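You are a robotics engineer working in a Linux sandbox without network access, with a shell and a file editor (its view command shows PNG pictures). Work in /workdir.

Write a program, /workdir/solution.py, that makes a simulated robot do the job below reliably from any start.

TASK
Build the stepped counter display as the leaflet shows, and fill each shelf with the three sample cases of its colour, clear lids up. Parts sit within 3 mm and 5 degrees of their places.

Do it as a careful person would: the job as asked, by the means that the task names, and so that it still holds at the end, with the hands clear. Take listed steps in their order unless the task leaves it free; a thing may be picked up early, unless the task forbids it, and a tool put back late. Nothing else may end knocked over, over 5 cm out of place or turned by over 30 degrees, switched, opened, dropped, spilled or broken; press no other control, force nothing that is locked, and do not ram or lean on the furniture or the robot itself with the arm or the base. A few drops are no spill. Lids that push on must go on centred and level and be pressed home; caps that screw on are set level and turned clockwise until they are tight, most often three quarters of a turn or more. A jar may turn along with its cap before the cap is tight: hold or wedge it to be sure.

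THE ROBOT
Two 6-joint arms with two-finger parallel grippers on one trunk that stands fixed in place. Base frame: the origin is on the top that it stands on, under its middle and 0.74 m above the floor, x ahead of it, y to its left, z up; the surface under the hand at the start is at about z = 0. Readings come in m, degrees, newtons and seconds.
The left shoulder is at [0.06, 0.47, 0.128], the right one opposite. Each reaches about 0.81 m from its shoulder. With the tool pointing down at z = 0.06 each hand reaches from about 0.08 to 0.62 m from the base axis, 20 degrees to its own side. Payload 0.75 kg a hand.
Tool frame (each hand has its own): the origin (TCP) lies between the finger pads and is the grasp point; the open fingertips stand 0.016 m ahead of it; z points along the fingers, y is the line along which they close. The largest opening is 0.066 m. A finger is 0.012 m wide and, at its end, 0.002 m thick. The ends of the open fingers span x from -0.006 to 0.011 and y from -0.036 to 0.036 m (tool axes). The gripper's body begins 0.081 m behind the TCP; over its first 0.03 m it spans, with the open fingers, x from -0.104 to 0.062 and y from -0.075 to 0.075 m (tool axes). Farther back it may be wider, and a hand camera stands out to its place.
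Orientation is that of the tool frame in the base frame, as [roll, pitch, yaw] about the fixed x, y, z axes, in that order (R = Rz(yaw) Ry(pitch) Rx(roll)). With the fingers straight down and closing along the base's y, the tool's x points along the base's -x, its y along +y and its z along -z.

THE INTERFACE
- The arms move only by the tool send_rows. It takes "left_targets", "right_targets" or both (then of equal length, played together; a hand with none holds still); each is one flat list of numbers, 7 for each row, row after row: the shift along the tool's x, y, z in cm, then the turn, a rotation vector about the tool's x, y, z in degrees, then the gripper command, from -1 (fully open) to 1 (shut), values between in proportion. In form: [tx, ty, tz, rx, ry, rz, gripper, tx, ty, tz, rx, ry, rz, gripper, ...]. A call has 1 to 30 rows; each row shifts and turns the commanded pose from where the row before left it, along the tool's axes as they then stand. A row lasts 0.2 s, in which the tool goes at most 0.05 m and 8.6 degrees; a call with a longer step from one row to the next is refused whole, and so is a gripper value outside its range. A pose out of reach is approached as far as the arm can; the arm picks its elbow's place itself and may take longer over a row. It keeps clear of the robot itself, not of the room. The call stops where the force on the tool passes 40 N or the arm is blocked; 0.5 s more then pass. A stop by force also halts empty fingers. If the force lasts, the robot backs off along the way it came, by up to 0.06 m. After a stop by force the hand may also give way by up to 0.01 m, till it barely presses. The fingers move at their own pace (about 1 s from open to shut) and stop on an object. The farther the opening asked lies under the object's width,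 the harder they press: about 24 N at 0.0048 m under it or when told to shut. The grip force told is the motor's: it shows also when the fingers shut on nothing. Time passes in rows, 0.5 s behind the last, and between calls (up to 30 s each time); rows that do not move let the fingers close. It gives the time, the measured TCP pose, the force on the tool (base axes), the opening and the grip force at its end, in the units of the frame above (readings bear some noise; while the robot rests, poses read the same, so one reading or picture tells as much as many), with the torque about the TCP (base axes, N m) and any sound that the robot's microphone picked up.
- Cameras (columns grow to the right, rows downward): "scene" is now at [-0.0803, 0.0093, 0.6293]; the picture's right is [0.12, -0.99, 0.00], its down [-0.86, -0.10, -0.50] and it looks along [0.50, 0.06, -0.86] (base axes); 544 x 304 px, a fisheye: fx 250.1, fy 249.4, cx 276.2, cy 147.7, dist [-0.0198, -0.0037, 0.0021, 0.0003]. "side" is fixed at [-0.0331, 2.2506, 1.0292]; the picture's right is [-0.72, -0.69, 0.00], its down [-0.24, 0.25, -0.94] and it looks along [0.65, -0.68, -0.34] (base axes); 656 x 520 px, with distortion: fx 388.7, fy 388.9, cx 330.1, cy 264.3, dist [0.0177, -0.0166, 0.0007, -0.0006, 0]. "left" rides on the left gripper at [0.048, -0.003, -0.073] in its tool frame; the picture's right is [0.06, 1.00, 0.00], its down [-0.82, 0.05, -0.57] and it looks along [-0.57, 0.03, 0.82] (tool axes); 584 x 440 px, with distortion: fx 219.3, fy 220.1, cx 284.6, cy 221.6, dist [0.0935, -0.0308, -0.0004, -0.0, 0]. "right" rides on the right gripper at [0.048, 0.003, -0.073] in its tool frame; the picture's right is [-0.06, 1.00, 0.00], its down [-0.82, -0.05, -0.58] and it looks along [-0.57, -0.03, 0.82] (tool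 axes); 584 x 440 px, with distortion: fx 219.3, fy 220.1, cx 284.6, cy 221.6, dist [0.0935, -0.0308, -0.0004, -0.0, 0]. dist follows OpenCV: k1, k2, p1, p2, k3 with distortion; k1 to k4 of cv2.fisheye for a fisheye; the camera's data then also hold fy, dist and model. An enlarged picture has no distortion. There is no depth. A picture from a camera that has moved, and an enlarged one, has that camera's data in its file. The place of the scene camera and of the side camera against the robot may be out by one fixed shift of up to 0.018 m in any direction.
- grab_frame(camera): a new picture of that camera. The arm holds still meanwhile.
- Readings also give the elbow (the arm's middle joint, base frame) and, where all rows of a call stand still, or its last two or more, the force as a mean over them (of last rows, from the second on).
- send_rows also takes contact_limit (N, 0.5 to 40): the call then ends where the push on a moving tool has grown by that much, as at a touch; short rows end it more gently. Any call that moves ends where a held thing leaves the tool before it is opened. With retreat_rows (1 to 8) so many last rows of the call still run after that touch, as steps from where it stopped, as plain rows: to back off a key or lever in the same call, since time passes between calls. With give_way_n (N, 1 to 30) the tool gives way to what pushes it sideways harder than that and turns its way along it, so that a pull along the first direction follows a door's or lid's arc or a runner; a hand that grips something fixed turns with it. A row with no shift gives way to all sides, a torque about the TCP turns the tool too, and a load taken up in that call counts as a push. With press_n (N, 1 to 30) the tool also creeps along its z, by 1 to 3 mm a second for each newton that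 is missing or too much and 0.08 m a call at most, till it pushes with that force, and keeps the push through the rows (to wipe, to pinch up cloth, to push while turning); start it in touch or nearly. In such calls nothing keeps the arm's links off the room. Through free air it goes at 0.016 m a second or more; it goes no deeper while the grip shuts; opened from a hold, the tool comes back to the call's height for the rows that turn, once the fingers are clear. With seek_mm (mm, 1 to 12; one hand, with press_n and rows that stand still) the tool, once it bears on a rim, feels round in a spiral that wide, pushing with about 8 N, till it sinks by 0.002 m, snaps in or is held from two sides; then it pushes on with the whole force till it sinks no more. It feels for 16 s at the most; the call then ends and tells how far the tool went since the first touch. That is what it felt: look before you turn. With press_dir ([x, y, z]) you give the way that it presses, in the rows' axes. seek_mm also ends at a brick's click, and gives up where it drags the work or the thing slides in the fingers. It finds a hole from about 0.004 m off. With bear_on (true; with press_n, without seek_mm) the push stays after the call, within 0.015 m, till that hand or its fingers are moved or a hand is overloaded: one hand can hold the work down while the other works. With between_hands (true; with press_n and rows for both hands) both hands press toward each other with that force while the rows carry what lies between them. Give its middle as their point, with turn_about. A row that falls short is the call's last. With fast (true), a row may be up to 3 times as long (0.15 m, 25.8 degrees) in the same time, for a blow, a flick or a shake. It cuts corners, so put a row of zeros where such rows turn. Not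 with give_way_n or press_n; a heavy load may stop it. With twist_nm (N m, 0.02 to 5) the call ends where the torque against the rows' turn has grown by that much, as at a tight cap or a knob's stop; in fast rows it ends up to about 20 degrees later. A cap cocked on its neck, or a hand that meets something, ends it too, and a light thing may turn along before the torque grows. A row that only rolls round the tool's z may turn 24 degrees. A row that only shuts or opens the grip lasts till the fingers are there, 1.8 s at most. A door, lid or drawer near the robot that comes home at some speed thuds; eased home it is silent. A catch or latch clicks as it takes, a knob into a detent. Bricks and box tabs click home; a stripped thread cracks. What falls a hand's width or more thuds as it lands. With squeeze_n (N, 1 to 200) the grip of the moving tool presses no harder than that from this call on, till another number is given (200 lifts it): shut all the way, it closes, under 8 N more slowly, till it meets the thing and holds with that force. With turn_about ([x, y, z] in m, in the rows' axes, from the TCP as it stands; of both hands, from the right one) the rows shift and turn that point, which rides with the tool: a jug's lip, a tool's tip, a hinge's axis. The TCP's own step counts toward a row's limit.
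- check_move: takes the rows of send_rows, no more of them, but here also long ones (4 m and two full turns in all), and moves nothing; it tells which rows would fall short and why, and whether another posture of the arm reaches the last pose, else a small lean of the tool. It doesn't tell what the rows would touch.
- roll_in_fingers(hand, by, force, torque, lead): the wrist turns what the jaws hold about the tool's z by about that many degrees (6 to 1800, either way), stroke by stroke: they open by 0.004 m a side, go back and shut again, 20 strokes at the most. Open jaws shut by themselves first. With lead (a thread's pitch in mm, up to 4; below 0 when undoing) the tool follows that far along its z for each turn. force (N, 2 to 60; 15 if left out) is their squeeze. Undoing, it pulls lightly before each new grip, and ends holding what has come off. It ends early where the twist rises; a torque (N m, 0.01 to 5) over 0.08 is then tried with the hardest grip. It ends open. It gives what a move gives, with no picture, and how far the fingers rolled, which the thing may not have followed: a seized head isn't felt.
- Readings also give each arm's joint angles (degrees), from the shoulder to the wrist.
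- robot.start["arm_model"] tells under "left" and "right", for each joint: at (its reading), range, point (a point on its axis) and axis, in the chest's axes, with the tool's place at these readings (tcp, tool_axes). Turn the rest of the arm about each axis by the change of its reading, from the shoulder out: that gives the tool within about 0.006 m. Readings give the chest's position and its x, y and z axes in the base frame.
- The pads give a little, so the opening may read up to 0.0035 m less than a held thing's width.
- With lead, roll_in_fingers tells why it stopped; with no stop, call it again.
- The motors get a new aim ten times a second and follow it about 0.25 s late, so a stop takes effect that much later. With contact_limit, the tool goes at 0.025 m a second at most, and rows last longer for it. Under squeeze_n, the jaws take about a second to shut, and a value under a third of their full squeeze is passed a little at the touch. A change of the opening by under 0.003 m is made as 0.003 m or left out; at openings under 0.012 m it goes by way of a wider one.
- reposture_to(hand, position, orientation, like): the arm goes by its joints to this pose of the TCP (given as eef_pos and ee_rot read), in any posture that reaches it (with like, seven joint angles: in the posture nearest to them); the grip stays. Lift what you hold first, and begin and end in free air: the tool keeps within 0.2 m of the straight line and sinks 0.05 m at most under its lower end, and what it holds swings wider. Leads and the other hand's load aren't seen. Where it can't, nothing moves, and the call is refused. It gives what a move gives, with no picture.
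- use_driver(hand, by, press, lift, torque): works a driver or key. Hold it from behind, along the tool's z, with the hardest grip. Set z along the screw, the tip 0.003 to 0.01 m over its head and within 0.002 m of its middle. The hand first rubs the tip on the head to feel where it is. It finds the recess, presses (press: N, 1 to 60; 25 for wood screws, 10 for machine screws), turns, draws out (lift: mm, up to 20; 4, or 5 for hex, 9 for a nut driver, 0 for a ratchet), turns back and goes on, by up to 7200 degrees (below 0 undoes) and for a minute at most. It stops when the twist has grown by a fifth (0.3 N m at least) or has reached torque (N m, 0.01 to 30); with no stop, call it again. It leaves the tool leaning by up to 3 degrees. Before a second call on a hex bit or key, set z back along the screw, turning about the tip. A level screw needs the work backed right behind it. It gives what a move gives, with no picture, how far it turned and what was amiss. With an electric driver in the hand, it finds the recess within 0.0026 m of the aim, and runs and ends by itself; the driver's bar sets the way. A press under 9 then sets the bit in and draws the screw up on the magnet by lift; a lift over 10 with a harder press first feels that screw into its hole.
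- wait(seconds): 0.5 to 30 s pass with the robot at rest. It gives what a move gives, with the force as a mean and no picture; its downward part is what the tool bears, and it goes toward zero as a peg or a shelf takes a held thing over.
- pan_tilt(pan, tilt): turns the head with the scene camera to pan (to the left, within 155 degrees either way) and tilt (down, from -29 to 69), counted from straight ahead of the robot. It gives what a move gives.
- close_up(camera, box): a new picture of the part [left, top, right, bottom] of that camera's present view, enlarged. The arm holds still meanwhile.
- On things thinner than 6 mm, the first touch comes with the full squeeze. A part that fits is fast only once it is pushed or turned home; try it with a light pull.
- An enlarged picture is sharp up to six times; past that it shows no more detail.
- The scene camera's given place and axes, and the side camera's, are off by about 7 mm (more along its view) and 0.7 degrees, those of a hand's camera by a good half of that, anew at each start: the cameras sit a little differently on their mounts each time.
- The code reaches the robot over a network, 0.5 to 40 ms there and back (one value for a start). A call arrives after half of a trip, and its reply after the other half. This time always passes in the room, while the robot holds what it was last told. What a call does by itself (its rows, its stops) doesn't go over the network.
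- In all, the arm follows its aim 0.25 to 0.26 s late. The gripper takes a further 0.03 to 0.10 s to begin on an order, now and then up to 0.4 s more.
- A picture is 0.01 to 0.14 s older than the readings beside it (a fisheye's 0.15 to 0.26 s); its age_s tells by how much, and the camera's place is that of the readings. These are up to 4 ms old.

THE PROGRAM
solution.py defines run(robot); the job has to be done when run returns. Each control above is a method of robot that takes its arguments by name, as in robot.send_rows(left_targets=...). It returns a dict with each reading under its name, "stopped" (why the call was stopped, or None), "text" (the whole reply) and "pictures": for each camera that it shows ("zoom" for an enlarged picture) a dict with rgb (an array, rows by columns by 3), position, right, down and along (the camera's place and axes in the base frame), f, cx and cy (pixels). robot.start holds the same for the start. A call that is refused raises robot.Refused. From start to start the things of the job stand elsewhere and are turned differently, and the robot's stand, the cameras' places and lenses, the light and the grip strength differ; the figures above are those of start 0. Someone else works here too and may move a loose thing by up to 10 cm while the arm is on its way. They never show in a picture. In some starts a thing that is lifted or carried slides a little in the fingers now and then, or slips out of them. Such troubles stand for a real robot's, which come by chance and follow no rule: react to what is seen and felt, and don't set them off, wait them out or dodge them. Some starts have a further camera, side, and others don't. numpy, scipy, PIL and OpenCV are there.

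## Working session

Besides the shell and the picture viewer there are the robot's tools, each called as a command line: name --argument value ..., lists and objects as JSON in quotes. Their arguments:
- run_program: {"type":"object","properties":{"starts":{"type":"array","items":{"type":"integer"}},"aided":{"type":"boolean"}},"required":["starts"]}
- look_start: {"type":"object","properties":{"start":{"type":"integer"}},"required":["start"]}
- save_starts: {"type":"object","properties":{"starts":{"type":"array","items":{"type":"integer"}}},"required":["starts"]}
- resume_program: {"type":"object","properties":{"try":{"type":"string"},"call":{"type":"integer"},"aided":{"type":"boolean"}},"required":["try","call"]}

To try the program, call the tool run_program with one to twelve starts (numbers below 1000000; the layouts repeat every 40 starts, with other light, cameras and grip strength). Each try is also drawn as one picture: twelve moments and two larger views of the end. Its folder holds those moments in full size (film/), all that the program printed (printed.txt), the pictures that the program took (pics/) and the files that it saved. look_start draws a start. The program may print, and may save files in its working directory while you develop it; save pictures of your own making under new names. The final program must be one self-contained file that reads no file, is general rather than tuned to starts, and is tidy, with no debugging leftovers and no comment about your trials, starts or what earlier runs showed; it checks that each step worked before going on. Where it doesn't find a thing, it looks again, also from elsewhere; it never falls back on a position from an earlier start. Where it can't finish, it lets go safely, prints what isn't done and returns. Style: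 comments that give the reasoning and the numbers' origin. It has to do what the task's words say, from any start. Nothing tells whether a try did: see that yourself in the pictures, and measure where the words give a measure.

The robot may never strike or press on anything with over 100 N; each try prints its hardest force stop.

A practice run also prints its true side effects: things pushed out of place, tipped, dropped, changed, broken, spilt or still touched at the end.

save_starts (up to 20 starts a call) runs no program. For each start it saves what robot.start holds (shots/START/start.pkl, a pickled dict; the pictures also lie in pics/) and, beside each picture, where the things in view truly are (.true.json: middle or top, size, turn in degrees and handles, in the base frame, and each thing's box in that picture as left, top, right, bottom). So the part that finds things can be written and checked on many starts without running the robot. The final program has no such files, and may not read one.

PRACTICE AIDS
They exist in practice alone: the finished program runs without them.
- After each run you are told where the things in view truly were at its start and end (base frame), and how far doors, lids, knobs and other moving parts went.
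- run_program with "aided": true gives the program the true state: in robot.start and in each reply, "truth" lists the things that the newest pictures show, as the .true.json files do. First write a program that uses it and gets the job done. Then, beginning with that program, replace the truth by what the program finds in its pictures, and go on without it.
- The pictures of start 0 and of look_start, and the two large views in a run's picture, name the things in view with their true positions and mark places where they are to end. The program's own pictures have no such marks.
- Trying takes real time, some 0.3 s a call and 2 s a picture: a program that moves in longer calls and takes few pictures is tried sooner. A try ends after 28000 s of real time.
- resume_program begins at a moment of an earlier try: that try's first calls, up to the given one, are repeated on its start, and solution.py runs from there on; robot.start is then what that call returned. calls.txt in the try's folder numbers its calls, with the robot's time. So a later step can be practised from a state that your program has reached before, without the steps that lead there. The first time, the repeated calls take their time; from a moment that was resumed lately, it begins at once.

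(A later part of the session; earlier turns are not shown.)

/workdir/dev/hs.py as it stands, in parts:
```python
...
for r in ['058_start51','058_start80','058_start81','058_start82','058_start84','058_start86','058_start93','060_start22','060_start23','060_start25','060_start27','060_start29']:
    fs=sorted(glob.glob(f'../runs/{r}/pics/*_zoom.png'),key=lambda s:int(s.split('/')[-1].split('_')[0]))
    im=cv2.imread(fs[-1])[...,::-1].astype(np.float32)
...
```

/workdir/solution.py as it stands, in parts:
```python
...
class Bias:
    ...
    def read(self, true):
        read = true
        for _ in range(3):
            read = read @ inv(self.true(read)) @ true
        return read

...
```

View /workdir/dev/v/ends88.png

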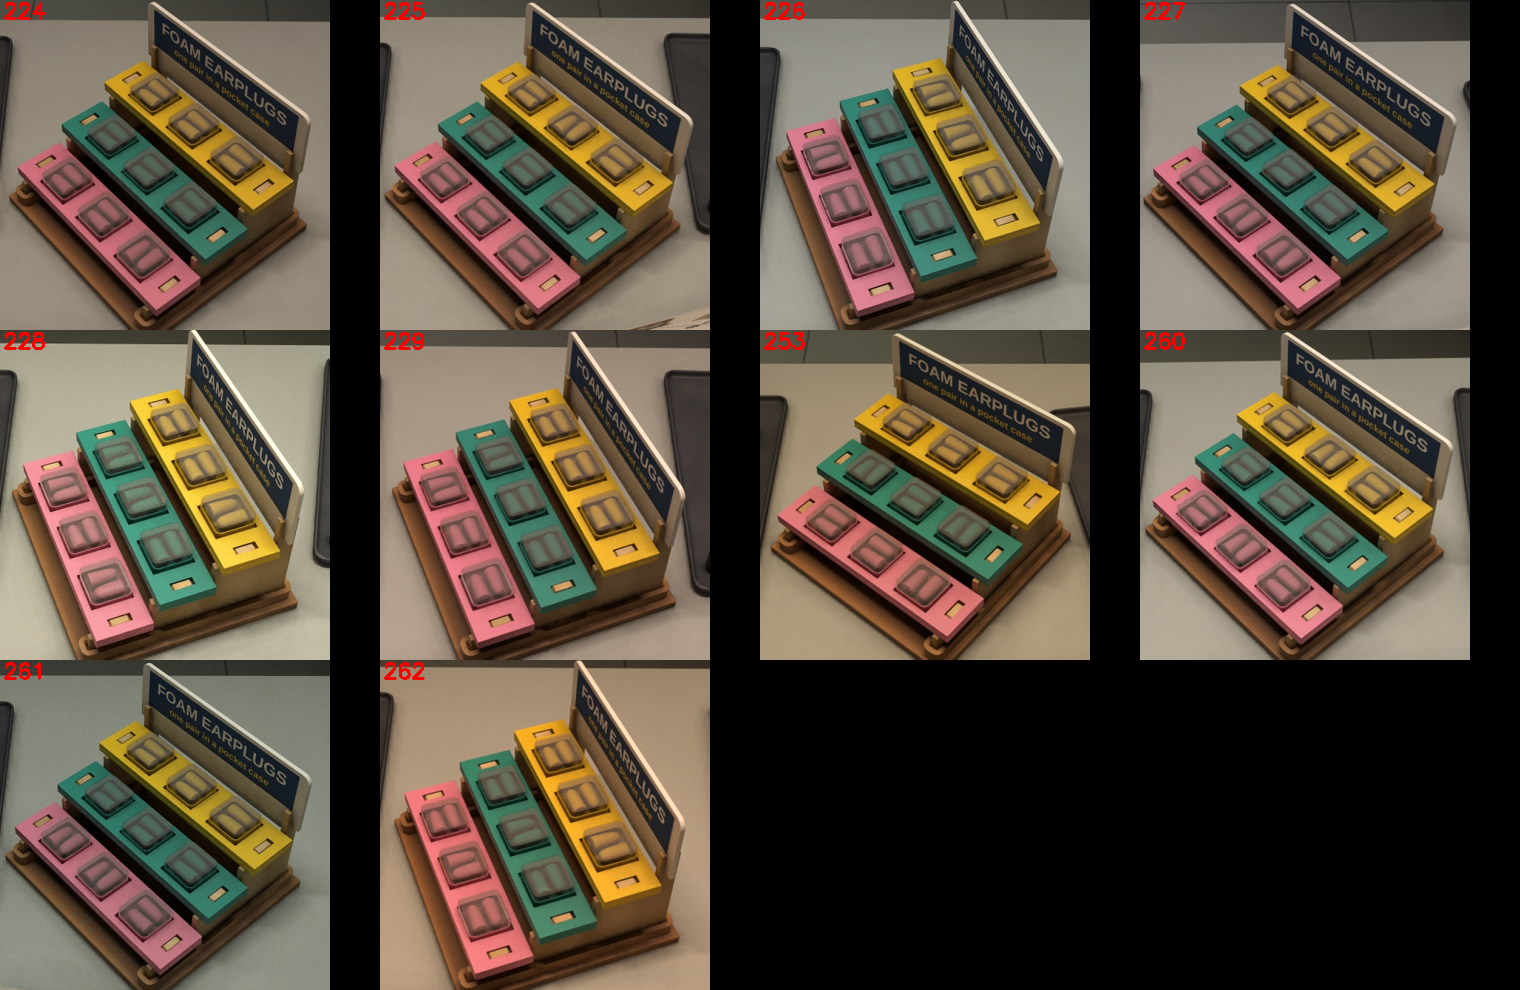

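```bash
cd /workdir/runs; python3 - <<'EOF'
import glob,re,cv2,numpy as np
rows=[]
for s,a,before,after in ((260,308,5,5),(226,1038,10,0)):
    d=f'088_start{s}'
    pics=sorted((int(re.findall(r'/(\d+)_',f)[-1]),f) for f in glob.glob(d+'/pics/*_zoom.png'))
    b=[p for p in pics if p[0]<a]
    sel=(b[-before:] if s==260 else b[-14:-4])+[p for p in pics if p[0]>=a][:after]
    r=[]
    for n,f in sel:
        p=cv2.imread(f); k=min(310/p.shape[1],260/p.shape[0]); p=cv2.resize(p,None,fx=k,fy=k,interpolation=cv2.INTER_AREA)
        p=np.pad(p,((0,260-p.shape[0]),(0,310-p.shape[1]),(0,0))); cv2.putText(p,f'{s}:{n}',(3,18),0,0.6,(0,0,255),2); r.append(p)
    rows+=[np.hstack(r[:5]),np.hstack(r[5:10])]
cv2.imwrite('/workdir/dev/v/retries.png',np.vstack(rows))
EOF
cmp /workdir/solution.py /tmp/solution_088.py && cp /workdir/solution.py /workdir/solution_safe_088.txt && echo final in place
```

```text
final in place
```

View /workdir/dev/v/retries.png

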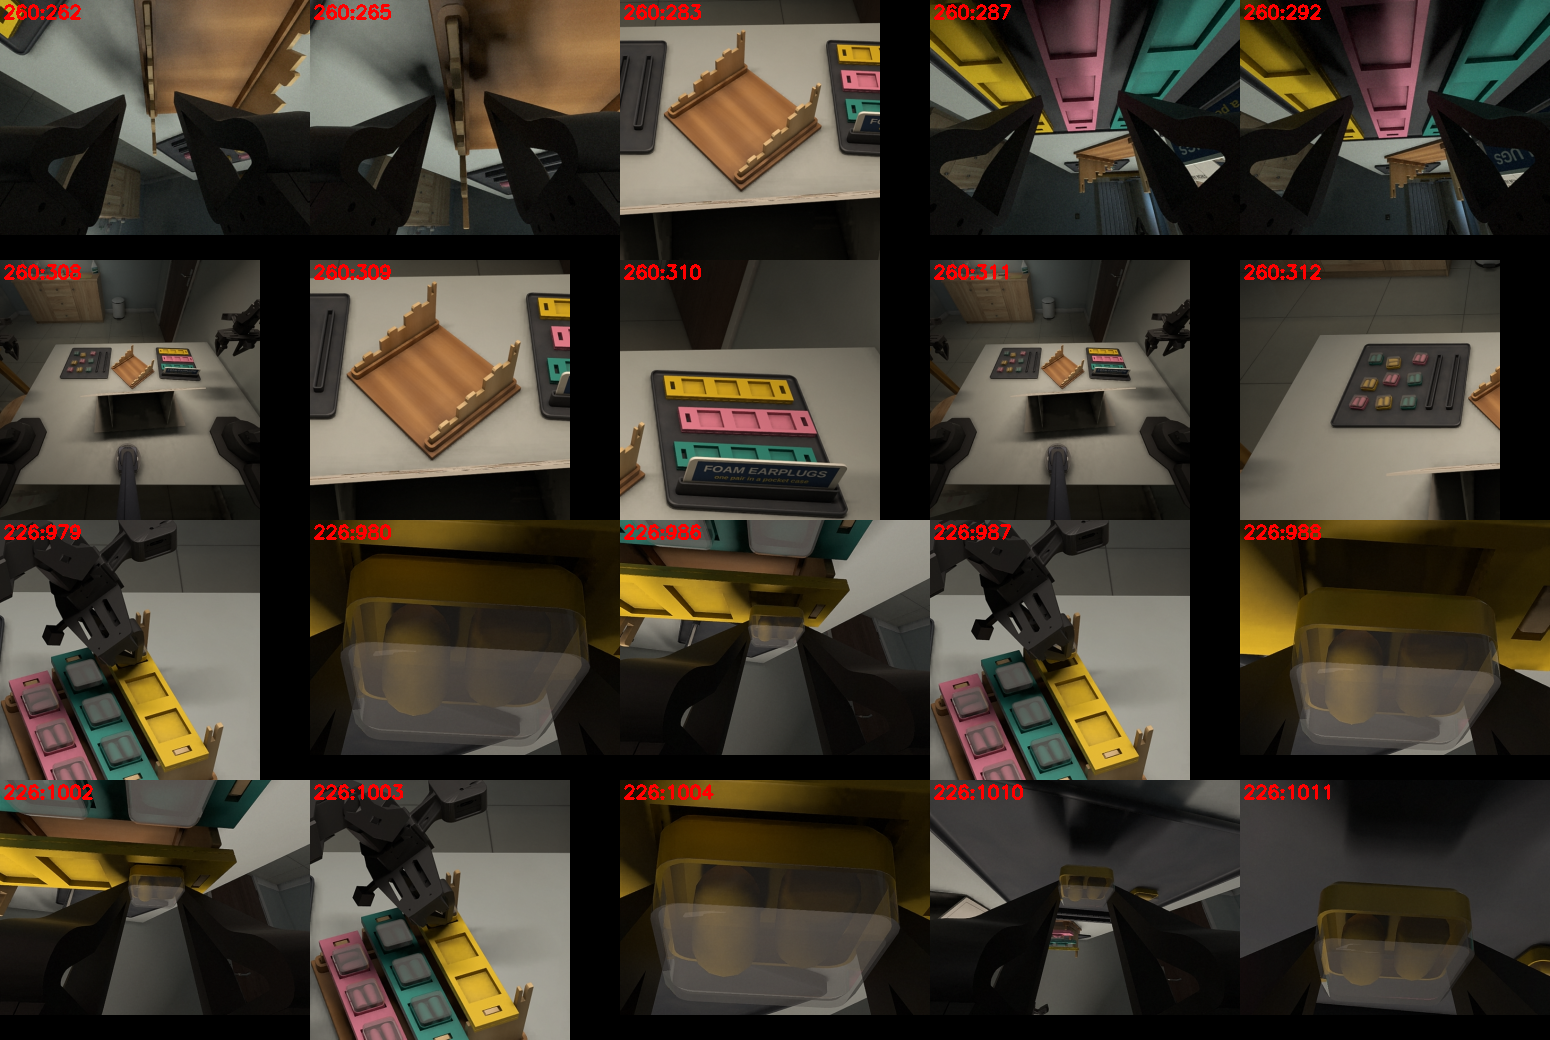

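```bash
cd /workdir && cmp solution.py solution_safe_088.txt && echo "identical to the tried build" && python3 -c "import ast;ast.parse(open('solution.py').read());print('parses')" && wc -l solution.py && grep -nE "open\(|imwrite|pickle|truth|\.save\(" solution.py | head
```

```text
identical to the tried build
parses
2467 solution.py
```

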